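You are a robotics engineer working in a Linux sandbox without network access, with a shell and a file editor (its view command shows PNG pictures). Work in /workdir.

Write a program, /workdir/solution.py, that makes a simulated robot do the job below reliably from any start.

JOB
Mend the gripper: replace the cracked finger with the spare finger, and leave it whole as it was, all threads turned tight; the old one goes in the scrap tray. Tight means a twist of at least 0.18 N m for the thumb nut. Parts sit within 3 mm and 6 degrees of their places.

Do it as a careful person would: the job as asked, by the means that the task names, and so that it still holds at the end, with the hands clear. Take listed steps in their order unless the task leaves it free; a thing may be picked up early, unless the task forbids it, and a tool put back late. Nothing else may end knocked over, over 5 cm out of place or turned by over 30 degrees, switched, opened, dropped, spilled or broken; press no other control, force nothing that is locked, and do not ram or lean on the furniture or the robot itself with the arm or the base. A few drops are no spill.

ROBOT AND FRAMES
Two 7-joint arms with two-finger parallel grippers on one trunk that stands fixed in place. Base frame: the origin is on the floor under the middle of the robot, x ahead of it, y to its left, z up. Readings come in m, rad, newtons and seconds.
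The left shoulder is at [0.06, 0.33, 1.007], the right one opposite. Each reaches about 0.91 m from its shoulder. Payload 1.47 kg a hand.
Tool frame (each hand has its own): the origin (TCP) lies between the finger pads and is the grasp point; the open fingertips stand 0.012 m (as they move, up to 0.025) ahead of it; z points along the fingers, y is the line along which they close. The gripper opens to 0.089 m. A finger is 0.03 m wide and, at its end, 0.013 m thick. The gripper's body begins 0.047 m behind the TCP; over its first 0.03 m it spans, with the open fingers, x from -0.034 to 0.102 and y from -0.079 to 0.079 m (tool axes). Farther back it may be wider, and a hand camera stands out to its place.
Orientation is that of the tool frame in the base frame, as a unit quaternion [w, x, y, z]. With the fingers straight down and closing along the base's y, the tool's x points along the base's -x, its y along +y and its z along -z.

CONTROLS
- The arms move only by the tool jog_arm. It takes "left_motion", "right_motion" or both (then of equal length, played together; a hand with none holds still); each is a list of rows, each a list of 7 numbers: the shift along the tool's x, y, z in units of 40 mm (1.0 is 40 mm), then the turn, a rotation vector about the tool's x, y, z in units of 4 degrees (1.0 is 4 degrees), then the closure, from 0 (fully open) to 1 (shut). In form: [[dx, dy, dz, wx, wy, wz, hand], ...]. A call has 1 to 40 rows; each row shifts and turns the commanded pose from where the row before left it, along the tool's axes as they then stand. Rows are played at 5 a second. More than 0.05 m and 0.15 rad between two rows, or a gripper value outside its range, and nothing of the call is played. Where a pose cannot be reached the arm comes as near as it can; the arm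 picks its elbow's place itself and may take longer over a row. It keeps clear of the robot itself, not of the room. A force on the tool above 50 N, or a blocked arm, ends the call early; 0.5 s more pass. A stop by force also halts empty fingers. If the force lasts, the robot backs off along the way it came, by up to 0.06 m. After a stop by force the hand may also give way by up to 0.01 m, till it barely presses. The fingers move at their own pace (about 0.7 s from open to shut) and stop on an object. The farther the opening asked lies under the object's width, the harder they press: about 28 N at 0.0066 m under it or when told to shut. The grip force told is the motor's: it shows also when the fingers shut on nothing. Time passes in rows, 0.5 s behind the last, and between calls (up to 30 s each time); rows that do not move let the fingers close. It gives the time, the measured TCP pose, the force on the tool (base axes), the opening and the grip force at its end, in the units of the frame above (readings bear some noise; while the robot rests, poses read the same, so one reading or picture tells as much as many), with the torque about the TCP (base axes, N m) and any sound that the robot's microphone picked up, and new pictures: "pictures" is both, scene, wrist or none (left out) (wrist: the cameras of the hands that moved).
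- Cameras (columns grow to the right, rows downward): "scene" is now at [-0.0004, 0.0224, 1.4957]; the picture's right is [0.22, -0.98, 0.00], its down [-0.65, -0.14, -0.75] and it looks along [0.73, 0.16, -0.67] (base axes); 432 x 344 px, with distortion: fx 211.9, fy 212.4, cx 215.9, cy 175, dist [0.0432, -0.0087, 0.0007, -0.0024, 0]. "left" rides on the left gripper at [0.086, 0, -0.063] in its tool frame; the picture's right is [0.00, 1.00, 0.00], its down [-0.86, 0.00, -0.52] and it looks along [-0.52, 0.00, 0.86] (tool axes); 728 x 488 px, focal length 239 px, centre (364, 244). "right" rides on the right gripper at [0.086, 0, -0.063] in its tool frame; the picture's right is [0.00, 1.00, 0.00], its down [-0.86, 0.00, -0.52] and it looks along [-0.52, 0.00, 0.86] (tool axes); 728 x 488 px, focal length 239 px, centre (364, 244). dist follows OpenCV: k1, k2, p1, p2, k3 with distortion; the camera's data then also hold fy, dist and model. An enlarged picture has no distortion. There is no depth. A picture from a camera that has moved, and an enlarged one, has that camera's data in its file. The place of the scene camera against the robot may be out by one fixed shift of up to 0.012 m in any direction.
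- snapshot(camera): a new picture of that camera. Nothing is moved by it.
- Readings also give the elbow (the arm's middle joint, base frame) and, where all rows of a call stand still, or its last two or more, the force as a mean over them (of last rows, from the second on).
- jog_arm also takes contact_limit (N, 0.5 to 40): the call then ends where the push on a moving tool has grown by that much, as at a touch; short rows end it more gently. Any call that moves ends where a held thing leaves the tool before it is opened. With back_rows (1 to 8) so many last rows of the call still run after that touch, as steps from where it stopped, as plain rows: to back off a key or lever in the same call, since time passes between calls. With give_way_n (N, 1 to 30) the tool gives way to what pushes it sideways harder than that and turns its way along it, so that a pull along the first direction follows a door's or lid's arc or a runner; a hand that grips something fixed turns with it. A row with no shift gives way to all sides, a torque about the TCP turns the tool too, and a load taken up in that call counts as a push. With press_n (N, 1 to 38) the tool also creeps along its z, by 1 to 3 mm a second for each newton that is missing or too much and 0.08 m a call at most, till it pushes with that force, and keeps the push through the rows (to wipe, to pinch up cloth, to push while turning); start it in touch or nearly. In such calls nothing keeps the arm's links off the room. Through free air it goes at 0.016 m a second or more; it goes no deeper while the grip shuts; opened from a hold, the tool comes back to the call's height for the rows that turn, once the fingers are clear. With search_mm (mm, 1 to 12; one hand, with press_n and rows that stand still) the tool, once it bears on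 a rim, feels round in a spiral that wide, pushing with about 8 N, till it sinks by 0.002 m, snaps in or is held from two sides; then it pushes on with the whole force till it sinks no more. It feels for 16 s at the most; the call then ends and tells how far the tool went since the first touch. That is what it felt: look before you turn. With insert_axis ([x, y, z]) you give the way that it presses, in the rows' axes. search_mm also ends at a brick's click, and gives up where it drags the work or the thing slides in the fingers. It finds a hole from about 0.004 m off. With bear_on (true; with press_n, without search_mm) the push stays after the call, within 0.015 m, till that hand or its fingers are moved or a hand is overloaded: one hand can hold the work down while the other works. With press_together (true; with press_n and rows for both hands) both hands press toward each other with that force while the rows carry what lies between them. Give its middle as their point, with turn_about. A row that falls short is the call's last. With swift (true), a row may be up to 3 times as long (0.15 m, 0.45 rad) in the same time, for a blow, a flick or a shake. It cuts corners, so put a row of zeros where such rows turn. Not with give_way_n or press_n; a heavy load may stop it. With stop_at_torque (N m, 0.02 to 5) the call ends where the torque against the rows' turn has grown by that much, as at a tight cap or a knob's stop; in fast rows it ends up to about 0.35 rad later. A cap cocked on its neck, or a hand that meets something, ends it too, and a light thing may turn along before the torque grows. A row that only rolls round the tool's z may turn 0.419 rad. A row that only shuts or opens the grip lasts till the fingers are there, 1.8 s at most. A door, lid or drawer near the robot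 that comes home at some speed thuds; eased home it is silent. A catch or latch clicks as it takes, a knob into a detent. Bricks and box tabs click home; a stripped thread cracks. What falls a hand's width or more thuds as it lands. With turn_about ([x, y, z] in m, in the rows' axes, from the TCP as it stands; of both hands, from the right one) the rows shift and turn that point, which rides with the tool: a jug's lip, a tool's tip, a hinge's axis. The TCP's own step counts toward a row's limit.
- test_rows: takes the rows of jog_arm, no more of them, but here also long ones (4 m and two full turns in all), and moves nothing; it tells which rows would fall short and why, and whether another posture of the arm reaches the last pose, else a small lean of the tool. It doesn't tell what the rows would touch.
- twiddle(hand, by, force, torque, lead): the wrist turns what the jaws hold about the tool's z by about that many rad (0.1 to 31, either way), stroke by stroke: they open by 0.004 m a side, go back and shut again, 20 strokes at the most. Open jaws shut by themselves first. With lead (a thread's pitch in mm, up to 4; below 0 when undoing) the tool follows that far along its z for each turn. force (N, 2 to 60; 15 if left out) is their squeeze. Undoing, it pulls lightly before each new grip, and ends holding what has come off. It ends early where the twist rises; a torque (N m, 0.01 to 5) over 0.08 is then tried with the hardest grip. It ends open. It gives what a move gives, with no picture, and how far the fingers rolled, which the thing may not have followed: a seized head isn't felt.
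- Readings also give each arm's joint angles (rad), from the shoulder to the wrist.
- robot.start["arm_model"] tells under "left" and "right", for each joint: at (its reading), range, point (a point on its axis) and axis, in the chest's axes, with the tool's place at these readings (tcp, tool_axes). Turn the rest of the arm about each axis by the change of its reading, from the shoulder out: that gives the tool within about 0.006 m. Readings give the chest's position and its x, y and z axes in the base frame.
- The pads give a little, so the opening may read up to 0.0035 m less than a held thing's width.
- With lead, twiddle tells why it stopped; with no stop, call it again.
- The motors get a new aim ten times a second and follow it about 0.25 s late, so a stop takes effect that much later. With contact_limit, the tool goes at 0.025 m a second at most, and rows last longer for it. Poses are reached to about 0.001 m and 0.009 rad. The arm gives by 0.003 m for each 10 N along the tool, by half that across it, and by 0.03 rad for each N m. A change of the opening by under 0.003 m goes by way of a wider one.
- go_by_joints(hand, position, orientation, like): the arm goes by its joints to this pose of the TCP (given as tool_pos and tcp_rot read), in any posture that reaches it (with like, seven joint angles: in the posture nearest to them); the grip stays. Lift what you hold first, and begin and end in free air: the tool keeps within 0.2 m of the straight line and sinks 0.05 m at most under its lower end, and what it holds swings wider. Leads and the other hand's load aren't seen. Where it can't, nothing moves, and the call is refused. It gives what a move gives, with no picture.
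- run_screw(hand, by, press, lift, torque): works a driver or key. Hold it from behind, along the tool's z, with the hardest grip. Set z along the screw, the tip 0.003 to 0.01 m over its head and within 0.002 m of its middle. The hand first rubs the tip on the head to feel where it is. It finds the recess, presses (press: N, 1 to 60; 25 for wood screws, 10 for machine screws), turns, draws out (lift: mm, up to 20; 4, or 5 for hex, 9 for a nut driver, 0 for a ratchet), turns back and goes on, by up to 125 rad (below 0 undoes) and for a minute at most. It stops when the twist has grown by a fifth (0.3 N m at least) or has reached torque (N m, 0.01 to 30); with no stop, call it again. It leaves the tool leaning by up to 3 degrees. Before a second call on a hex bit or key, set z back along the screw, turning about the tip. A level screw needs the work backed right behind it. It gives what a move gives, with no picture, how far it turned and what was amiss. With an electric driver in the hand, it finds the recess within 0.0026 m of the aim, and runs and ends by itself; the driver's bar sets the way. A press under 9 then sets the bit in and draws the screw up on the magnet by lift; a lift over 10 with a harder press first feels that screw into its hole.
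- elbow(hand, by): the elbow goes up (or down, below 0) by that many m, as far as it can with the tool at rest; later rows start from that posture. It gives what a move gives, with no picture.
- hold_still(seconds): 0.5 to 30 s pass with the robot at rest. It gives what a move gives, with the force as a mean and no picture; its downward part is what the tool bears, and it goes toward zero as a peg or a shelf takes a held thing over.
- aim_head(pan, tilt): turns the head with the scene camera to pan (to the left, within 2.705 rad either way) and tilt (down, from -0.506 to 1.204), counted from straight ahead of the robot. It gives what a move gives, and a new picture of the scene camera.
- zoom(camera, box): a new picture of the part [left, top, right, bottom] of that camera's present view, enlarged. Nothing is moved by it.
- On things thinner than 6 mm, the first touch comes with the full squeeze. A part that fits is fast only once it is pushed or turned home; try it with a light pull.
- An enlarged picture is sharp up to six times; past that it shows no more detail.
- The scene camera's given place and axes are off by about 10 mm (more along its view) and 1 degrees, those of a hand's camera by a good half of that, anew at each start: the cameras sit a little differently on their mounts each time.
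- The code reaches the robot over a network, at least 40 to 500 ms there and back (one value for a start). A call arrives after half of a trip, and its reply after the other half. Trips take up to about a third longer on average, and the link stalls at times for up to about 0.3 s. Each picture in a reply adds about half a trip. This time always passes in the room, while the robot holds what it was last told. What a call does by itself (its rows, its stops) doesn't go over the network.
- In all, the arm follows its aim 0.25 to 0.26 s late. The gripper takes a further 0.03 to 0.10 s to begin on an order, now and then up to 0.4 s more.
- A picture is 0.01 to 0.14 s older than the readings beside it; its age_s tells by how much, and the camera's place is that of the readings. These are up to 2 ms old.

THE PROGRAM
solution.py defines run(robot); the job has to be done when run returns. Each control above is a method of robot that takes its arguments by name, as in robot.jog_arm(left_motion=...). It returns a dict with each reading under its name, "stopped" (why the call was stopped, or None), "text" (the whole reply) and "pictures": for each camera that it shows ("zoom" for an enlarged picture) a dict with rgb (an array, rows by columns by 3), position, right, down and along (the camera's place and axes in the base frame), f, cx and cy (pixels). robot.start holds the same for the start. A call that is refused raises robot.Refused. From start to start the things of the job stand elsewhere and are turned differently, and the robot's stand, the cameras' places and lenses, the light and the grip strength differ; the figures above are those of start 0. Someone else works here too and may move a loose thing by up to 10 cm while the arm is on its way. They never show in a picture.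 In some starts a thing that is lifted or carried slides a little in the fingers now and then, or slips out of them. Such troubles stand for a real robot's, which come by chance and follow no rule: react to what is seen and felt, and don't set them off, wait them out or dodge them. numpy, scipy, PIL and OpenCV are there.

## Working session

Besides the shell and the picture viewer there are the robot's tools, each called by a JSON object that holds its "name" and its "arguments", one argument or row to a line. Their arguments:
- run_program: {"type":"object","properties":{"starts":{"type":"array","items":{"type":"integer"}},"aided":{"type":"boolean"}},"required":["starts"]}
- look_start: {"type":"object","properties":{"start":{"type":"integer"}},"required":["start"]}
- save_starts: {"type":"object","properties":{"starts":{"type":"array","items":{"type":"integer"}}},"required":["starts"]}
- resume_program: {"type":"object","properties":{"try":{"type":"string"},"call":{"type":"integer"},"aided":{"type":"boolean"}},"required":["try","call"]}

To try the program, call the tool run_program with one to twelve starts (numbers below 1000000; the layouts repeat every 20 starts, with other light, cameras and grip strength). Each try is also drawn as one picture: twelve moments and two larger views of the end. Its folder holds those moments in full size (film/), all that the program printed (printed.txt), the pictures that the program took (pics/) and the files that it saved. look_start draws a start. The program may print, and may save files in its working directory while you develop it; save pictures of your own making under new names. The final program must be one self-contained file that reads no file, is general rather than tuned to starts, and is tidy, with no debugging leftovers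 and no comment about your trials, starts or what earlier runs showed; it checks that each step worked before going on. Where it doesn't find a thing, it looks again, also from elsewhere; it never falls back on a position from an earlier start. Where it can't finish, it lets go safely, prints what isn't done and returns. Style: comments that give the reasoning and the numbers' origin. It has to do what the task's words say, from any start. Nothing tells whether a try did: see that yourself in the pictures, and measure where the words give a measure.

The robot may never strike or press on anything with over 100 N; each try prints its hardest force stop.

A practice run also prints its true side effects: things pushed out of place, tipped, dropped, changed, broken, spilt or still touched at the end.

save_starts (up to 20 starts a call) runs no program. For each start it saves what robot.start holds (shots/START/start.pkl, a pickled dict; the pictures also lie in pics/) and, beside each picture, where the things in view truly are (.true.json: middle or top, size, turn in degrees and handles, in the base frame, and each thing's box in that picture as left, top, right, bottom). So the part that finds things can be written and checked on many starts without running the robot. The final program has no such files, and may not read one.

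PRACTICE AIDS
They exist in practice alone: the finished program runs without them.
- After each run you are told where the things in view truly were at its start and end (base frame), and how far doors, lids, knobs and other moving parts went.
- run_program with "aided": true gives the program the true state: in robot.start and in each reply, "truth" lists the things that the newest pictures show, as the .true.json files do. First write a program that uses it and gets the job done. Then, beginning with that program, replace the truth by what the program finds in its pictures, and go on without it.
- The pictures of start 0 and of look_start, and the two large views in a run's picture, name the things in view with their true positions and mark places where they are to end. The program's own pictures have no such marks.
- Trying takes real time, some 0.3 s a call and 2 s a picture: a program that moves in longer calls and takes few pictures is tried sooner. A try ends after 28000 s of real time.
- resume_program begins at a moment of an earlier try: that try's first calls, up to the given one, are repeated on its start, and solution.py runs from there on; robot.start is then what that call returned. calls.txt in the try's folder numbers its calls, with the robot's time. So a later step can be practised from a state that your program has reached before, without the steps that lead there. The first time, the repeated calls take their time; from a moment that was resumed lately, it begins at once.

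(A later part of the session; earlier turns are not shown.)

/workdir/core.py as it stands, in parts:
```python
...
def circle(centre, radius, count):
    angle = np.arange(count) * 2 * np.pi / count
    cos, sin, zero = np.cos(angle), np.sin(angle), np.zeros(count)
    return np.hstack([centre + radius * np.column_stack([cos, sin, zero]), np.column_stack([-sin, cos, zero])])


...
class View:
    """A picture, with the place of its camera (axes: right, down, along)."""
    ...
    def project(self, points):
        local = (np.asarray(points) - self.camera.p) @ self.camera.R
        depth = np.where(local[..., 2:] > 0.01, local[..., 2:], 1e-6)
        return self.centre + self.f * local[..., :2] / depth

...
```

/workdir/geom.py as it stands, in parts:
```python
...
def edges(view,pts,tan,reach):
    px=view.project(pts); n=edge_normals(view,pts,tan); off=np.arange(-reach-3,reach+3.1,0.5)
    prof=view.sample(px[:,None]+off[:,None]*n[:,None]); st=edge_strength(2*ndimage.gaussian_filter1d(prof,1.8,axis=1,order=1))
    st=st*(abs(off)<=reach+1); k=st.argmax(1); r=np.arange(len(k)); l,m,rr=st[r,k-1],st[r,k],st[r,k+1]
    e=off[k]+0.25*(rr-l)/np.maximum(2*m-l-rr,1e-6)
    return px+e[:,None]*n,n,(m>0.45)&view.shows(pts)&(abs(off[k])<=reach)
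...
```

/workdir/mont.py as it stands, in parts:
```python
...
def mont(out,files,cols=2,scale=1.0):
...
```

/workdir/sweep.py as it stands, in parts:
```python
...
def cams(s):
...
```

```bash
cd /workdir && for f in lib0.py vis0.py mont.py ba.py sweep.py geom.py solution.py; do echo "=== $f"; cat $f; done
```

```text
=== lib0.py
import numpy as np, cv2, pickle
from scipy.spatial.transform import Rotation as Rot
def quat_R(q): return Rot.from_quat([q[1],q[2],q[3],q[0]]).as_matrix()
def R_quat(R):
    x,y,z,w=Rot.from_matrix(R).as_quat(); return [float(w),float(x),float(y),float(z)]
def Rz(a): return Rot.from_rotvec([0,0,a]).as_matrix()
def Ry(a): return Rot.from_rotvec([0,a,0]).as_matrix()
DOWN=np.diag([-1.,1.,-1.])
class Arm:
    def __init__(s,robot,side):
        s.r=robot; s.side=side; s.last=robot.start
        s.p=np.array(robot.start[side+'_tool_pos']); s.R=quat_R(robot.start[side+'_tcp_rot']); s.g=0.0
    def pos(s): return np.array(s.last[s.side+'_tool_pos'])
    def rot(s): return quat_R(s.last[s.side+'_tcp_rot'])
    def rows(s,p,R,g=None,step=0.03,astep=0.12,n=None):
        g=s.g if g is None else g
        rv=Rot.from_matrix(s.R.T@R).as_rotvec()
        if n is None: n=int(max(1,np.ceil(np.linalg.norm(p-s.p)/step),np.ceil(np.linalg.norm(rv)/astep)))
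        out=[];Rc=s.R.copy();d=(p-s.p)/n
        for i in range(n):
            out.append([*(Rc.T@d/0.04),*(np.degrees(rv/n)/4),g])
            Rc=Rc@Rot.from_rotvec(rv/n).as_matrix()
        return [[float(v) for v in r] for r in out]
    def move(s,p,R=None,g=None,step=0.03,n=None,**kw):
        p=np.array(p,float);R=s.R if R is None else R
        rows=s.rows(p,R,g,step,n=n)
        for i in range(0,len(rows),40):
            s.last=s.r.jog_arm(**{s.side+'_motion':rows[i:i+40]},**kw)
        s.p=p;s.R=R
        if g is not None: s.g=g

        return s.last
def show(tag,r,side='right'):
    print(tag,r['time_s'],r[side+'_tool_pos'],r[side+'_tcp_rot'],'F',r[side+'_force'],'T',r[side+'_torque'],'w',r[side+'_width'],r[side+'_grip_force'],(r['stopped'] or '')[:60])
def extra(r):
    print('   ',[l for l in r['text'].split('\n') if not l.startswith(('left_','right_','chest','head','time'))])
def tr(r,*names):
    print('    truth',[(t['name'],t.get('centre'),t['yaw'],t.get('tilt')) for t in r.get('truth',[]) if t['name'].startswith(names)])
def zoom_at(robot,arm,pt,half,cam):
    d=np.array(pt)-cam['position']; z=d@cam['along']
    u=cam['cx']+cam['f']*(d@cam['right'])/z; v=cam['cy']+cam['f']*(d@cam['down'])/z
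    h=half*cam['f']/z
    return robot.zoom(camera=arm.side,box=[int(u-1.49*h),int(v-h),int(u+1.49*h),int(v+h)])
def nominal(arm):
    R=arm.rot();p=arm.pos()
    return dict(position=p+R@np.array([0.086,0,-0.063]),right=R@np.array([0,1.,0]),down=R@np.array([-0.8556,0,-0.5176]),along=R@np.array([-0.5176,0,0.8556]),f=238.8,cx=364,cy=244)
def sync(a,r=None):
    if r is not None: a.last=r
    a.p=a.pos(); a.R=a.rot()
def G(w): return float(np.clip(1-w/0.0889,0,1))
=== vis0.py
import numpy as np,cv2,json
from scipy import ndimage as ndi
def load(path):
    j=json.load(open(path+'.json')); c={k:(np.array(v) if isinstance(v,list) else v) for k,v in j.items()}
    c['rgb']=cv2.cvtColor(cv2.imread(path+'.png'),cv2.COLOR_BGR2RGB); return c
def project(cam,P):
    d=np.asarray(P)-cam['position']; z=d@cam['along']
    return np.stack([cam['cx']+cam['f']*(d@cam['right'])/z,cam['cy']+cam['f']*(d@cam['down'])/z],-1)
def ray(cam,uv):
    uv=np.asarray(uv,float)
    return ((uv[...,:1]-cam['cx'])/cam['f'])*cam['right']+((uv[...,1:]-cam['cy'])/cam['f'])*cam['down']+cam['along']
def on_plane(cam,uv,z):
    d=ray(cam,uv); return cam['position']+d*((z-cam['position'][2])/d[...,2:])
def sample(cam,P):
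    uv=project(cam,P).astype(np.float32)
    return cv2.remap(cam['rgb'].astype(np.float32),uv[...,0]-0.5,uv[...,1]-0.5,cv2.INTER_LINEAR,borderValue=(np.nan,)*3)
def rectify(cam,c,half,res,z):
    n=int(half/res); g=np.arange(-n,n+1)*res
    X,Y=np.meshgrid(c[0]-g,c[1]-g,indexing='ij')
    return sample(cam,np.stack([X,Y,np.full_like(X,z)],-1))
def fit_circle(cam,c,r,span,n=90):
    c=np.array(c,float)
    for it in range(3):
        a=np.arange(n)*2*np.pi/n; u=np.stack([np.cos(a),np.sin(a),0*a],-1)
        s=np.linspace(-span,span,61)
        prof=sample(cam,c+u[:,None]*(r+s)[None,:,None])
        g=np.linalg.norm(ndi.gaussian_filter1d(prof,1.5,axis=1,order=1),axis=2); g=np.nan_to_num(g)
        k=g[:,1:-1].argmax(1)+1; i=np.arange(n)
        den=g[i,k-1]-2*g[i,k]+g[i,k+1]; off=np.where(den<0,0.5*(g[i,k-1]-g[i,k+1])/np.minimum(den,-1e-9),0)
        e=s[k]+off*(s[1]-s[0]); w=np.ones(n)
        A=np.c_[u[:,:2],np.ones(n)]
        for _ in range(10):
            x=np.linalg.lstsq(A*w[:,None],e*w,rcond=None)[0]; res=e-A@x
            w=1/(1+(res/0.00015)**2)
        c[:2]+=x[:2]; r+=x[2]; span=max(span/2,0.0007)
    return c,r,np.mean(abs(res)<0.00015)
=== mont.py
import sys,cv2,numpy as np
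def mont(out,files,cols=2,scale=1.0):
    ims=[cv2.imread(f) if isinstance(f,str) else f for f in files]
    H=max(i.shape[0] for i in ims);W=max(i.shape[1] for i in ims)
    o=[]
    for f,i in zip(files,ims):
        c=np.zeros((H,W,3),np.uint8);c[:i.shape[0],:i.shape[1]]=i
        if scale!=1: c=cv2.resize(c,None,fx=scale,fy=scale,interpolation=cv2.INTER_AREA)
        if isinstance(f,str): cv2.putText(c,f.split('/')[-1][:-4],(3,14),0,0.45,(255,255,0),1)
        o.append(c)
    while len(o)%cols: o.append(np.zeros_like(o[0]))
    cv2.imwrite(out,np.vstack([np.hstack(o[i:i+cols]) for i in range(0,len(o),cols)]))
if __name__=='__main__':
    mont('v/m.png',sys.argv[3:],int(sys.argv[1]),float(sys.argv[2]))
=== ba.py
from vis0 import *
from lib0 import *
import pickle
from scipy.optimize import least_squares
CAMP=np.array([0.086,0,-0.063]); s_,c_=0.5176,0.8556
t=0.5435
def camR(t): return np.array([[0,1.,0],[-np.cos(t),0,-np.sin(t)],[-np.sin(t),0,np.cos(t)]]).T
def calibrated(pic,r,side,x):
    R=quat_R(r[side+'_tcp_rot']); C=np.stack([pic['right'],pic['down'],pic['along']],1)
    Rc=C@camR(t).T
    Rm=Rot.from_matrix([R,Rc]).mean().as_matrix()
    p=(np.array(r[side+'_tool_pos'])+pic['position']-Rm@CAMP)/2
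    A=Rm@camR(t)@Rot.from_rotvec(x[3:6]).as_matrix()
    c=dict(pic); c['position']=p+Rm@(CAMP+x[:3]); c['right'],c['down'],c['along']=A.T
    return c,p,Rm
if __name__=='__main__':
  out={}
  for s in [1,5,6,13,15,16]:
    L=pickle.load(open(f'runs/010_start{s}/log.pkl','rb')); side=L['side']
    yaw=L['yaw']; C=L['C'].copy()
    if s in(5,6,16): d={5:0.657,6:None,16:0.657}[s]
    U=Rz(yaw); nuts=[C+U@[0,sg*0.036,0.016] for sg in(-1,1)]
    obs=[];angs=[]
    for k,e in enumerate(L['log']):
        cam,p,R=calibrated(e['pic'],e['r'],side,np.zeros(6))
        Cm=np.stack([e['pic'][a] for a in('right','down','along')],1); M=quat_R(e['r'][side+'_tcp_rot']).T@Cm; angs.append(np.arctan2(-M[0,2],M[2,2]))
        for j,N in enumerate(nuts):
            im=rectify(cam,N,0.03,0.0004,0.826); im=np.nan_to_num(im)
            m=((im[...,0]-im[...,2]>70)&(im[...,1]>0.72*im[...,0])&(im[...,0]>150)).astype(np.float32)
            ker=np.zeros((81,81),np.float32); cv2.circle(ker,(40,40),37,-1,-1);cv2.circle(ker,(40,40),30,1,-1); cv2.circle(ker,(40,40),9,-2,-1)
            sc=cv2.filter2D(m*im[...,0]**2/200**2,-1,ker,borderType=0); i0,j0=np.unravel_index(sc.argmax(),sc.shape)
            c0=N+np.array([75-i0,75-j0,0])*0.0004
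            c,r,q=fit_circle(cam,c0,0.0122,0.002)
            if q>0.6 and 0.011<r<0.0135: obs.append((k,j,project(cam,c),r,c))
    def res(x):
        o=[]
        for k,j,uv,r,c in obs:
            e=L['log'][k]; cam,_,_=calibrated(e['pic'],e['r'],side,x); cam['position']=cam['position']+x[9+3*k:12+3*k]
            N=nuts[j]+[x[6],x[7],0]
            o+=list((project(cam,N)-uv)/0.4)
        return np.r_[o,x[9:]/0.00055,x[6:9]/0.0003,x[3:6]/0.02]
    S=least_squares(res,np.zeros(9+48),loss='soft_l1',f_scale=2,x_scale=0.001); x=S.x
    cov=np.linalg.inv(S.jac.T@S.jac)
    rs=[]
    for k,j,uv,r,c in obs:
        e=L['log'][k]; cam,_,_=calibrated(e['pic'],e['r'],side,x); cam['position']=cam['position']+x[9+3*k:12+3*k]
        rs.append(fit_circle(cam,nuts[j]+[x[6],x[7],0],0.0122,0.001)[1])
    print(s,side,len(obs),'t',(x[:3]*1e3).round(2),'+-',(np.sqrt(np.diag(cov))[:3]*1e3).round(2),'r',np.degrees(x[3:6]).round(2),np.degrees(np.sqrt(np.diag(cov))[3:6]).round(2),'n',(x[6:8]*1e3).round(2),'sd',(x[9:].std()*1e3).round(2),'r',(np.median(rs)*1e3).round(3),round(np.mean(angs),4))
    out[s]=x
  pickle.dump(out,open('ba.pkl','wb'))
=== sweep.py
from ba import *
X=pickle.load(open('ba.pkl','rb'))
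def cams(s):
    L=pickle.load(open(f'runs/010_start{s}/log.pkl','rb')); x=X[s]; o=[]
    U=Rz(L['yaw']); C=L['C']+[x[6],x[7],0]; C[2]=0.74
    for k,e in enumerate(L['log']):
        for key in ('pic','full','fing'):
            if key not in e: continue
            cam,_,_=calibrated(e[key],e['r'],L['side'],x)
            cam['position']=U.T@(cam['position']+x[9+3*k:12+3*k]-C)
            for a in('right','down','along'): cam[a]=U.T@cam[a]
            cam['key']=key;o.append(cam)
    return o
if __name__=='__main__':
    CS=[c for c in cams(15) if c['key']=='pic']
    for nm,c,h in [('label',(0.04,0),0.012),('fit',(0.05,0.042),0.005),('screw',(-0.025,0.055),0.005),('dowel',(-0.025,0.036),0.005),('crack',(-0.045,-0.036),0.006)]:
        sc=[]
        zs=np.arange(0.0,0.09,0.0005)
        for z in zs:
            R=np.array([rectify(cam,c,h,0.0003,z).mean(-1).ravel() for cam in CS]); R=R[~np.isnan(R).any(1)]
            if len(R)<3: sc.append(0); continue
            R=(R-R.mean(1,keepdims=True)); R/=np.linalg.norm(R,axis=1,keepdims=True); sc.append((np.linalg.norm(R.mean(0))**2*len(R)-1)/(len(R)-1))
        print(nm,zs[np.argmax(sc)],round(max(sc),2))
    ims=[]
    for z in (0.008,0.060):
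        R=np.nanmedian([rectify(cam,(0,0),0.1,0.00025,z) for cam in CS],0); im=np.nan_to_num(R).astype(np.uint8)[...,::-1].copy()
        for k in range(-10,11):
            cv2.line(im,(400-40*k,0),(400-40*k,8),(0,0,255));cv2.line(im,(0,400-40*k),(8,400-40*k),(0,0,255))
            cv2.putText(im,str(k*10),(400-40*k-10,20),0,0.35,(0,0,255));cv2.putText(im,str(k*10),(10,404-40*k),0,0.35,(0,0,255))
        ims.append(im)
    cv2.imwrite('v/m.png',np.hstack(ims))
=== geom.py
from core import *
import pickle
from scipy.optimize import least_squares
import ba
X=pickle.load(open('ba.pkl','rb'))
def edges(view,pts,tan,reach):
    px=view.project(pts); n=edge_normals(view,pts,tan); off=np.arange(-reach-3,reach+3.1,0.5)
    prof=view.sample(px[:,None]+off[:,None]*n[:,None]); st=edge_strength(2*ndimage.gaussian_filter1d(prof,1.8,axis=1,order=1))
    st=st*(abs(off)<=reach+1); k=st.argmax(1); r=np.arange(len(k)); l,m,rr=st[r,k-1],st[r,k],st[r,k+1]
    e=off[k]+0.25*(rr-l)/np.maximum(2*m-l-rr,1e-6)
    return px+e[:,None]*n,n,(m>0.45)&view.shows(pts)&(abs(off[k])<=reach)
def pads(q,w):
    o=[]
    for s in(-1,1):
        h=w/2
        o+=[line((-0.010,s*h,q[0]),(0.011,s*h,q[0]),0.001),line((q[1],s*h,-0.022),(q[1],s*h,0.007),0.001),
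            line((0.016,s*(h+q[2]),-0.002),(0.016,s*(h+q[2]),0.010),0.0006),line((0.016,s*(h+0.0035),q[3]),(0.016,s*(h+0.007),q[3]),0.0005)]
    return np.vstack(o)
if __name__=='__main__':
  q=np.array([0.0107,-0.0139,0.0078,0.0118]); data=[]
  for s in [5,6,13,15,16]:
    L=pickle.load(open(f'runs/010_start{s}/log.pkl','rb'))
    for e in L['log']:
        if 'fing' in e: data.append((s,e['fing'],e['r'][L['side']+'_width']))
  S=[5,6,13,15,16]; xs={s:X[s][:6].copy() for s in S}
  cam=lambda x:Pose(ba.CAMP+x[:3],ba.camR(0.5435)@rot(x[3:6]))
  for it,reach in enumerate([6,3,2,2]):
    obs=[]
    for s,pic,w in data:
        v=View(pic,cam(xs[s])); o=pads(q,0.0888); obs.append((s,v,w)+edges(v,o[:,:3],o[:,3:],reach))
    def res(z):
        o=[]
        for s,v,w,px,n,ok in obs:
            i=S.index(s); v.camera=cam(z[4+6*i:10+6*i]); o.append((((v.project(pads(z[:4],0.0888)[:,:3])-px)*n).sum(1))[ok]/1.5)
        for i,s in enumerate(S):
            k=1 if s in(13,15) else 2.5
            o.append((z[4+6*i:10+6*i]-X[s][:6])/np.array([.0003*k,.0003*k,.0003,.0017*k,.0017*k,.001]))
        return np.concatenate(o)
    R=least_squares(res,np.r_[q,np.concatenate([xs[s] for s in S])],x_scale=0.001,loss='soft_l1',f_scale=1.0)
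    q=R.x[:4]; xs={s:R.x[4+6*i:10+6*i] for i,s in enumerate(S)}
    print((q*1e3).round(2),np.median(abs(R.fun))*1.5)
  for s in S: print(s,((xs[s]-X[s][:6])[:3]*1e3).round(2),np.degrees((xs[s]-X[s][:6])[3:]).round(2))
  # single-picture fits from the nominal mount
  for s,pic,w in data:
    v=View(pic,cam(np.zeros(6))); o=pads(q,0.0888)
    P=best_match(v,o,poses_round(Pose([0,0,0]),(0.013,0.013,0.013,0),(0.001,0.001,0.001,1)),0.001)
    P,sh=fit_outline(v,o,P,[0.005]*3+[0.006]*3,(0.002,0.001,0.0006,0.0005))
    C=P.inverse()@v.camera; D=cam(xs[s])
    err=(C@D.inverse())([0,0,0.03])-[0,0,0.03]
    print(s,w,round(sh,2),((C.p-D.p)*1e3).round(2),np.degrees(Rotation.from_matrix(D.R.T@C.R).as_rotvec()).round(2),(err*1e3).round(2))
=== solution.py
import numpy as np, cv2, pickle
from scipy.spatial.transform import Rotation as Rot
def quat_R(q): return Rot.from_quat([q[1],q[2],q[3],q[0]]).as_matrix()
def R_quat(R):
    x,y,z,w=Rot.from_matrix(R).as_quat(); return [float(w),float(x),float(y),float(z)]
def Rz(a): return Rot.from_rotvec([0,0,a]).as_matrix()
def Ry(a): return Rot.from_rotvec([0,a,0]).as_matrix()
DOWN=np.diag([-1.,1.,-1.])
class Arm:
    def __init__(s,robot,side):
        s.r=robot; s.side=side; s.last=robot.start
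        s.p=np.array(robot.start[side+'_tool_pos']); s.R=quat_R(robot.start[side+'_tcp_rot']); s.g=0.0
    def pos(s): return np.array(s.last[s.side+'_tool_pos'])
    def rot(s): return quat_R(s.last[s.side+'_tcp_rot'])
    def rows(s,p,R,g=None,step=0.03,astep=0.12,n=None):
        g=s.g if g is None else g
        rv=Rot.from_matrix(s.R.T@R).as_rotvec()
        if n is None: n=int(max(1,np.ceil(np.linalg.norm(p-s.p)/step),np.ceil(np.linalg.norm(rv)/astep)))
        out=[];Rc=s.R.copy();d=(p-s.p)/n
        for i in range(n):
            out.append([*(Rc.T@d/0.04),*(np.degrees(rv/n)/4),g])
            Rc=Rc@Rot.from_rotvec(rv/n).as_matrix()
        return [[float(v) for v in r] for r in out]
    def move(s,p,R=None,g=None,step=0.03,n=None,**kw):
        p=np.array(p,float);R=s.R if R is None else R
        rows=s.rows(p,R,g,step,n=n)
        for i in range(0,len(rows),40):
            s.last=s.r.jog_arm(**{s.side+'_motion':rows[i:i+40]},**kw)
        s.p=p;s.R=R
        if g is not None: s.g=g

        return s.last
def show(tag,r,side='right'):
    print(tag,r['time_s'],r[side+'_tool_pos'],r[side+'_tcp_rot'],'F',r[side+'_force'],'T',r[side+'_torque'],'w',r[side+'_width'],r[side+'_grip_force'],(r['stopped'] or '')[:60])
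def extra(r):
    print('   ',[l for l in r['text'].split('\n') if not l.startswith(('left_','right_','chest','head','time'))])
def tr(r,*names):
    print('    truth',[(t['name'],t.get('centre'),t['yaw'],t.get('tilt')) for t in r.get('truth',[]) if t['name'].startswith(names)])
def zoom_at(robot,arm,pt,half,cam):
    d=np.array(pt)-cam['position']; z=d@cam['along']
    u=cam['cx']+cam['f']*(d@cam['right'])/z; v=cam['cy']+cam['f']*(d@cam['down'])/z
    h=half*cam['f']/z
    return robot.zoom(camera=arm.side,box=[int(u-1.49*h),int(v-h),int(u+1.49*h),int(v+h)])
def nominal(arm):
    R=arm.rot();p=arm.pos()
    return dict(position=p+R@np.array([0.086,0,-0.063]),right=R@np.array([0,1.,0]),down=R@np.array([-0.8556,0,-0.5176]),along=R@np.array([-0.5176,0,0.8556]),f=238.8,cx=364,cy=244)
def sync(a,r=None):
    if r is not None: a.last=r
    a.p=a.pos(); a.R=a.rot()
def G(w): return float(np.clip(1-w/0.0889,0,1))
def run(robot):
    T=robot.start['truth']
    nuts=[np.array(t['centre']) for t in T if t['name']=='thumb nut']; yaw=np.radians([t['yaw'] for t in T if t['name']=='thumb nut'][0]+90)
    C=np.mean(nuts,0); C[2]=0.81
    side='left' if C[1]>0 else 'right'; sg=1 if side=='left' else -1
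    A=Arm(robot,side); O=Arm(robot,'right' if side=='left' else 'left')
    O.move([0.35,-sg*0.33,1.08],DOWN)
    rng=np.random.default_rng(1); log=[]
    U=Rz(yaw)
    for k in range(16):
        y=yaw+sg*np.interp(k,[0,15],[0.0,2.6])*(1 if k%2==0 or True else 1)
        tilt=[0.0,0.35,-0.3,0.15][k%4]; roll=[0.0,0.25,0,-0.25,0.1][k%5]
        Q=Rz(y)@DOWN@Ry(tilt)@Rot.from_rotvec([roll,0,0]).as_matrix()
        p=C+Q@np.array([0.025,0,-0.085])+rng.normal(size=3)*0.004; p[2]=max(p[2],0.885)
        if k==0: A.move([p[0],p[1],0.98],Q)
        r=A.move(p,Q); r=robot.hold_still(seconds=0.5); A.last=r
        show(str(p.round(4)),r,side)
        z=zoom_at(robot,A,C,0.058,nominal(A))
        e=dict(cmd=p,Q=Q,r={k:v for k,v in r.items() if k!='pictures'},pic=z['pictures']['zoom'])
        if k%4==0:
            e['fing']=robot.zoom(camera=side,box=[164,220,564,488])['pictures']['zoom']
            e['full']=robot.snapshot(camera=side)['pictures'][side]
        log.append(e)
    pickle.dump(dict(log=log,side=side,C=C,yaw=yaw,model=robot.start['arm_model']),open('log.pkl','wb'))
```

```bash
cd /workdir && python3 mont.py 4 1.0 $(for s in 0 3 5 6 7 13 15 16 1 2 4 8; do ls shots/$s/pics/*scene.png; done) && ls shots/0 shots/0/pics && cat shots/0/pics/000_scene.true.json | head -c 3500; ls runs/008_start0 runs/008_start0/pics
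```

```text
shots/0:
pics
start.pkl

shots/0/pics:
000_left.json
000_left.png
000_left.true.json
000_right.json
000_right.png
000_right.true.json
000_scene.json
000_scene.png
000_scene.true.json
{"time_s": 0.0, "things": [{"name": "orange finger", "centre": [0.62, 0.136, 0.794], "size": [0.026, 0.097, 0.012], "yaw": -90.0, "tilt": 0, "foot_top_z": [0.788, 0.8], "box": [215, 198, 225, 215]}, {"name": "spare finger", "centre": [0.541, -0.102, 0.746], "size": [0.026, 0.097, 0.012], "yaw": -169.0, "tilt": 0, "foot_top_z": [0.74, 0.752], "box": [261, 234, 288, 242]}, {"name": "clamp collar", "centre": [0.657, 0.064, 0.804], "size": [0.023, 0.023, 0.008], "yaw": -90.0, "tilt": 0, "foot_top_z": [0.8, 0.808]}, {"name": "thumb nut", "centre": [0.657, 0.136, 0.817], "size": [0.026, 0.026, 0.018], "yaw": -90.0, "tilt": 0, "foot_top_z": [0.808, 0.826], "box": [219, 192, 225, 198]}, {"name": "thumb nut", "centre": [0.657, 0.064, 0.817], "size": [0.026, 0.026, 0.018], "yaw": -90.0, "tilt": 0, "foot_top_z": [0.808, 0.826], "box": [235, 194, 241, 201]}, {"name": "cracked finger", "centre": [0.62, 0.064, 0.794], "size": [0.026, 0.097, 0.012], "yaw": -90.0, "tilt": 0, "foot_top_z": [0.788, 0.8], "box": [232, 202, 240, 218]}, {"name": "scrap tray", "top": [0.66, 0.34, 0.744], "size": [0.1, 0.14], "yaw": 90.0}, {"name": "scrap tray", "centre": [0.66, 0.34, 0.754], "size": [0.11, 0.15, 0.028], "yaw": -90.0, "tilt": 0, "foot_top_z": [0.74, 0.768], "box": [161, 183, 194, 213]}]}runs/008_start0:
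calls.txt
film
film.png
pics
printed.txt
solution.py

runs/008_start0/pics:
129_zoom.json
129_zoom.png
134_right.json
134_right.png
135_right.json
135_right.png
136_right.json
136_right.png
137_zoom.json
137_zoom.png
138_right.json
138_right.png
139_right.json
139_right.png
140_right.json
140_right.png
141_right.json
141_right.png
142_right.json
142_right.png
143_right.json
143_right.png
144_right.json
144_right.png
146_right.json
146_right.png
147_right.json
147_right.png
148_zoom.json
148_zoom.png
149_right.json
149_right.png
151_right.json
151_right.png
152_right.json
152_right.png
159_left.json
159_left.png
160_left.json
160_left.png
162_left.json
162_left.png
163_zoom.json
163_zoom.png
164_left.json
164_left.png
165_left.json
165_left.png
166_left.json
166_left.png
167_left.json
167_left.png
168_left.json
168_left.png
169_left.json
169_left.png
170_left.json
170_left.png
171_left.json
171_left.png
172_left.json
172_left.png
180_left.json
180_left.png
181_left.json
181_left.png
182_left.json
182_left.png
183_zoom.json
183_zoom.png
184_left.json
184_left.png
185_left.json
185_left.png
188_left.json
188_left.png
191_left.json
191_left.png
```

View /workdir/v/m.png

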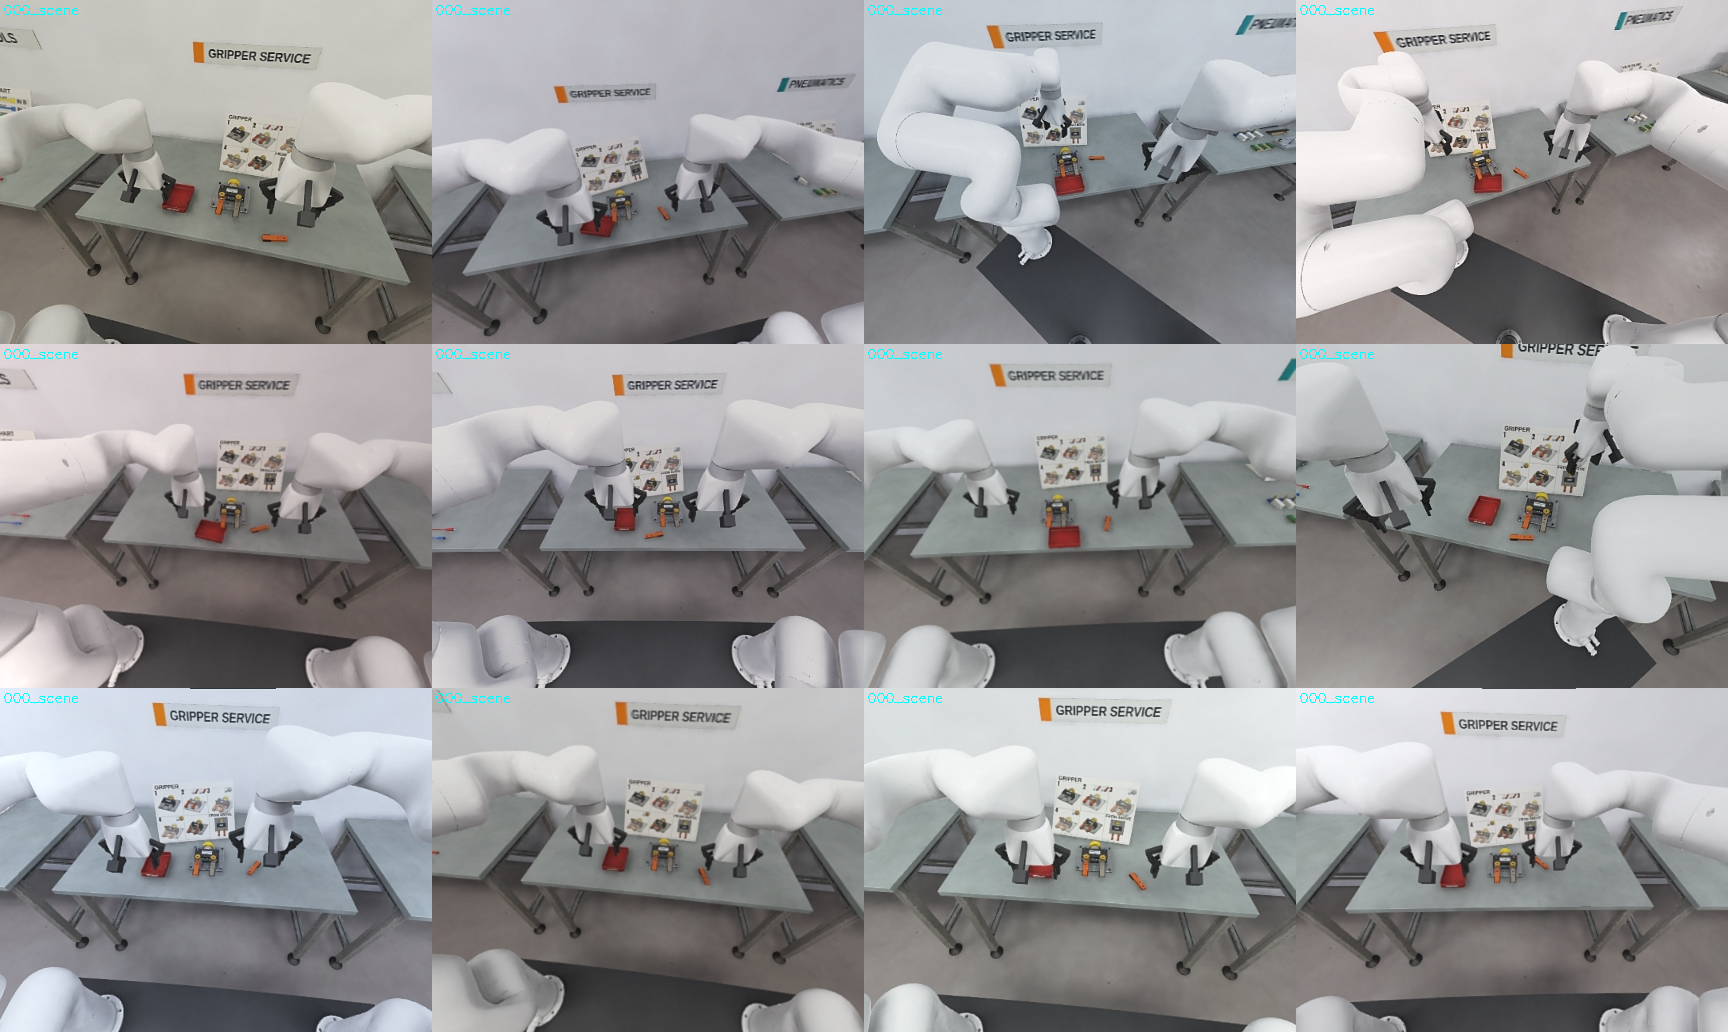

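```bash
cd /workdir && python3 mont.py 3 0.8 runs/008_start0/pics/{129_zoom,137_zoom,148_zoom,163_zoom,183_zoom,149_right}.png runs/006_start0/pics/*zoom.png; ls runs/006_start0/pics runs/010_start15/pics
```

```text
runs/006_start0/pics:
076_left.json
076_left.png
080_left.json
080_left.png
082_zoom.json
082_zoom.png
087_zoom.json
087_zoom.png
090_left.json
090_left.png
091_zoom.json
091_zoom.png
097_left.json
097_left.png
099_zoom.json
099_zoom.png
103_zoom.json
103_zoom.png
106_zoom.json
106_zoom.png
108_left.json
108_left.png
110_left.json
110_left.png
113_left.json
113_left.png
114_left.json
114_left.png
118_zoom.json
118_zoom.png
122_zoom.json
122_zoom.png
125_zoom.json
125_zoom.png

runs/010_start15/pics:
000_left.json
000_left.png
000_right.json
000_right.png
000_scene.json
000_scene.png
006_zoom.json
006_zoom.png
007_zoom.json
007_zoom.png
008_left.json
008_left.png
011_zoom.json
011_zoom.png
015_zoom.json
015_zoom.png
018_zoom.json
018_zoom.png
022_zoom.json
022_zoom.png
023_zoom.json
023_zoom.png
024_left.json
024_left.png
028_zoom.json
028_zoom.png
031_zoom.json
031_zoom.png
035_zoom.json
035_zoom.png
038_zoom.json
038_zoom.png
039_zoom.json
039_zoom.png
040_left.json
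040_left.png
044_zoom.json
044_zoom.png
047_zoom.json
047_zoom.png
051_zoom.json
051_zoom.png
054_zoom.json
054_zoom.png
055_zoom.json
055_zoom.png
056_left.json
056_left.png
060_zoom.json
060_zoom.png
063_zoom.json
063_zoom.png
067_zoom.json
067_zoom.png
```

View /workdir/v/m.png

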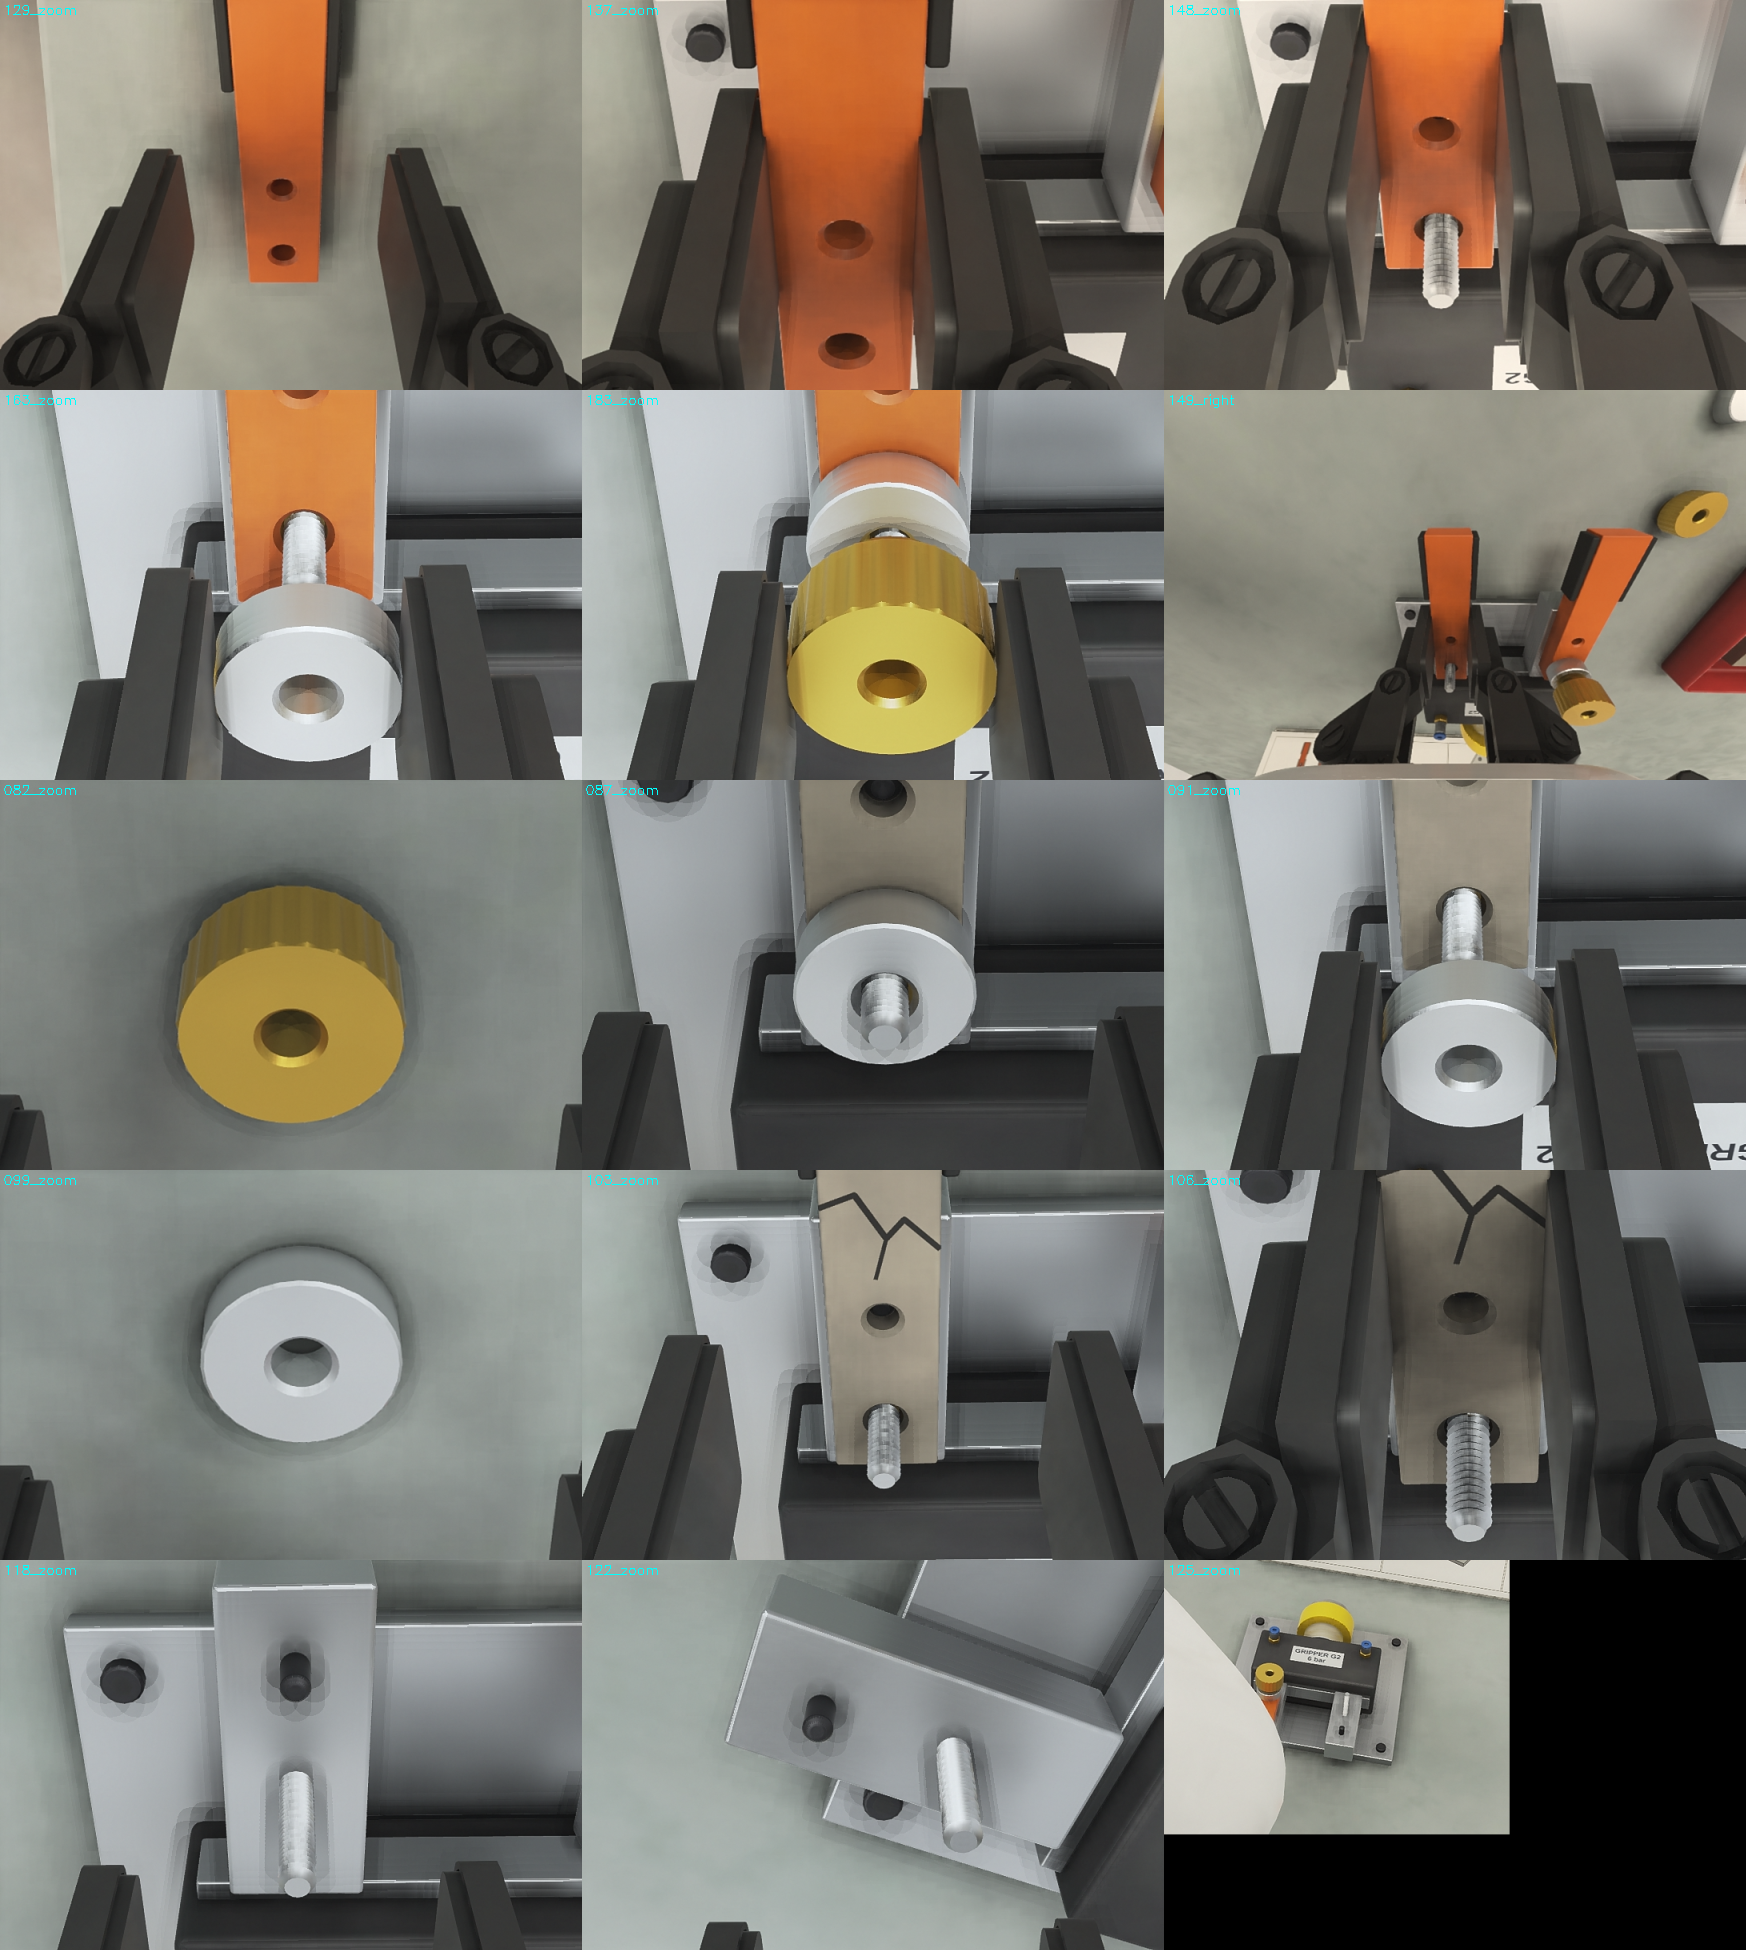

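```bash
cd /workdir && cat > t1.py <<'E'
from sweep import *
from mont import mont
CS=[c for c in cams(15) if c['key']=='pic']
mont('v/m.png',[c['rgb'][...,::-1].copy() for c in CS[:12:2]]+[c['rgb'][...,::-1].copy() for c in cams(15) if c['key']=='full'][:3],3,0.8)
E
python3 t1.py
```

```text
(no output)
```

View /workdir/v/m.png

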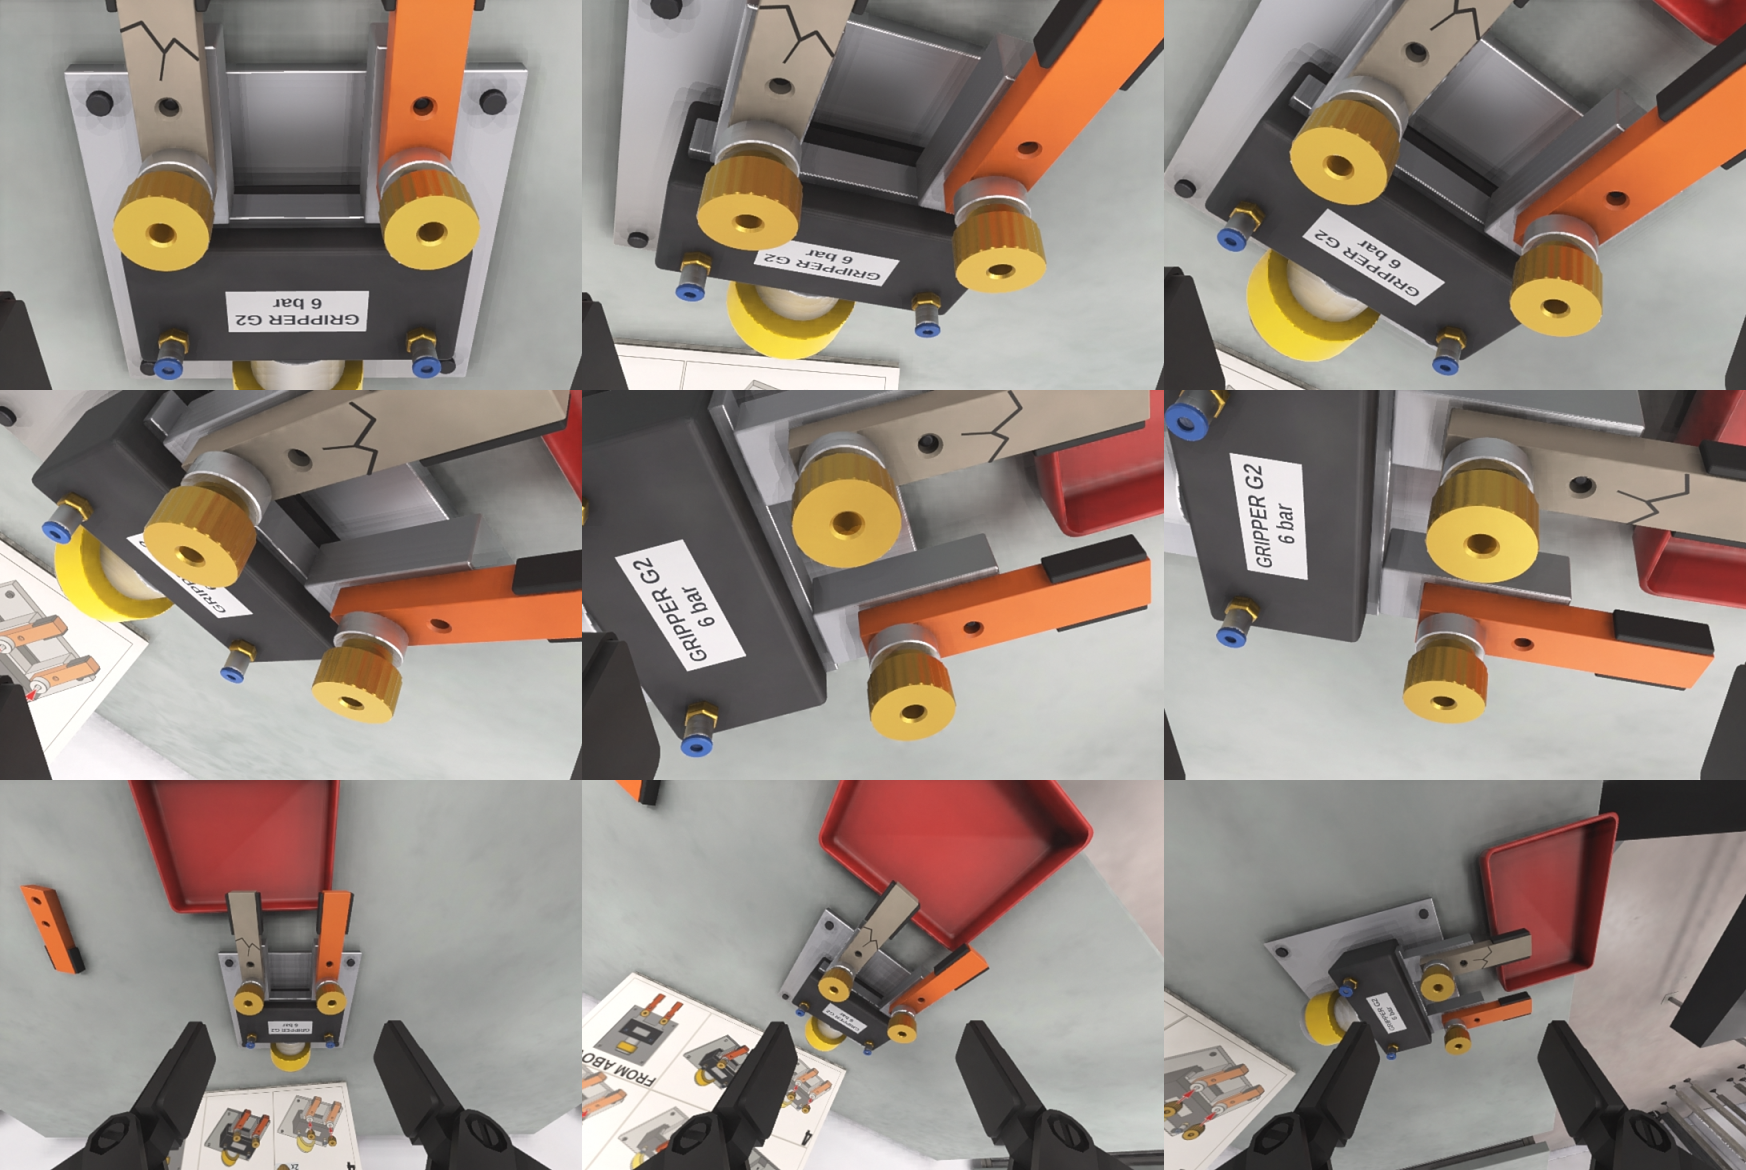

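```bash
cd /workdir && cat src/*.py > core.py && cat > t2.py <<'E'
from core import *
import sweep, geom
from scipy.optimize import least_squares
VS={s:[View(c) for c in sweep.cams(s) if c['key']=='pic'] for s in (15,13)}
FULL={s:[View(c) for c in sweep.cams(s) if c['key']=='full'] for s in (15,13)}
def rect(x0,x1,y0,y1,z,n=20):
    P=[(x0,y0,z),(x1,y0,z),(x1,y1,z),(x0,y1,z)]
    o=[]
    for a,b in zip(P,P[1:]+P[:1]):
        a=np.array(a);b=np.array(b);t=np.linspace(0.08,0.92,n)[:,None]; d=(b-a)/np.linalg.norm(b-a)
        o.append(np.hstack([a+t*(b-a),np.tile(d,(n,1))]))
    return np.vstack(o)
def ln(a,b,n=20):
    a=np.array(a,float);b=np.array(b,float);t=np.linspace(0,1,n)[:,None]
    return np.hstack([a+t*(b-a),np.tile((b-a)/np.linalg.norm(b-a),(n,1))])
def fit(name,make,q,views,reaches=(10,6,3,2,2)):
    q=np.array(q,float)
    for reach in reaches:
        o=make(q); obs=[(v,)+geom.edges(v,o[:,:3],o[:,3:],reach) for v in views]
        def res(z):
            o=make(z); return np.concatenate([((v.project(o[:,:3])-px)*n).sum(1)[ok] for v,px,n,ok in obs])
        R=least_squares(res,q,x_scale=0.001,loss='cauchy',f_scale=max(0.6,reach/4)); q=R.x
    print(name,(q*1e3).round(2),len(R.fun),np.median(abs(R.fun)).round(2))
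if __name__=='__main__':
  for s in (15,13):
    V=VS[s]
    fit('label',lambda q:rect(*q),[0.050,0.070,-0.025,0.025,0.056],V)
    for sg in(-1,1):
        fit('nut',lambda q:circle(q[:3],q[3],40),[0,sg*0.036,0.086,0.0126],V,(3,2,2))
        fit('nuthole',lambda q:circle(q[:3],q[3],40),[0,sg*0.036,0.086,0.004],V,(3,2,2))
        fit('fitting',lambda q:circle(q[:3],q[3],30),[0.076,sg*0.045,0.075,0.005],V)
        fit('screw',lambda q:circle(q[:3],q[3],30),[0.001,sg*0.073,0.011,0.0048],V)
        fit('dowelhole',lambda q:circle(q[:3],q[3],30),[-0.0245,sg*0.036,0.060,0.0036],V,(4,2,2))
        fit('finger',lambda q:np.vstack([ln((-0.018,q[0],q[2]),(-0.05,q[0],q[2])),ln((-0.018,q[1],q[2]),(-0.05,q[1],q[2]))]),[sg*0.036-0.01,sg*0.036+0.01,0.060],V,(4,2,2))
        fit('tip',lambda q:ln((q[0],sg*0.036-0.008,0.06),(q[0],sg*0.036+0.008,0.06)),[-0.085],V,(6,3,2))
    fit('plate',lambda q:np.vstack([ln((0,q[0],q[3]),(0.11,q[0],q[3])),ln((0,q[1],q[3]),(0.11,q[1],q[3])),ln((q[2],-0.08,q[3]),(q[2],-0.06,q[3])),ln((q[2],0.08,q[3]),(q[2],0.06,q[3]))]),[-0.084,0.084,-0.012,0.008],V)
E
python3 t2.py
```

```text
label [ 49.93  70.14 -25.08  25.15  56.14] 1179 0.22
nut [  0.   -36.03  85.94  12.65] 624 0.18
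nuthole [ 2.000e-02 -3.603e+01  8.600e+01  4.150e+00] 511 0.15
fitting [ 77.99 -44.83  73.17   5.75] 58 1.06
screw [ 1.000e-02 -7.296e+01  1.042e+01  4.960e+00] 163 0.59
dowelhole [-24.75 -36.14  59.9    3.2 ] 393 0.76
finger [-45.94 -26.13  59.64] 517 0.25
tip [-84.9] 66 0.25
nut [ 0.   36.   85.88 12.64] 620 0.2
nuthole [1.000e-02 3.603e+01 8.597e+01 4.150e+00] 584 0.19
fitting [77.93 48.42 71.76  4.48] 40 1.31
screw [-5.000e-02  7.311e+01  9.770e+00  5.070e+00] 205 0.77
dowelhole [-24.65  35.87  59.72   3.19] 421 0.71
finger [26.11 45.91 59.69] 626 0.23
tip [-84.8] 81 0.07
plate [-84.9   85.13 -11.74   7.13] 344 0.36
label [ 49.86  70.13 -25.1   25.16  56.33] 1152 0.17
nut [ -0.   -35.99  85.9   12.65] 632 0.17
nuthole [ -0.   -36.03  86.01   4.13] 508 0.15
fitting [ 77.35 -46.39  72.54   4.85] 78 0.66
screw [-1.000e-02 -7.303e+01  9.890e+00  5.180e+00] 224 0.77
dowelhole [-24.47 -36.28  59.85   3.39] 416 0.57
finger [-45.85 -26.04  59.85] 609 0.19
tip [-84.62] 102 0.34
nut [-0.   36.03 85.94 12.66] 620 0.19
nuthole [-0.   36.03 85.99  4.15] 525 0.16
fitting [78.73 44.97 71.28  4.53] 55 0.52
screw [-7.000e-02  7.298e+01  1.015e+01  4.900e+00] 145 0.46
dowelhole [-24.76  35.96  59.91   3.11] 385 0.63
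finger [26.08 45.9  59.86] 511 0.33
tip [-84.62] 68 0.17
plate [-84.95  85.   -11.89   7.6 ] 449 0.41
```

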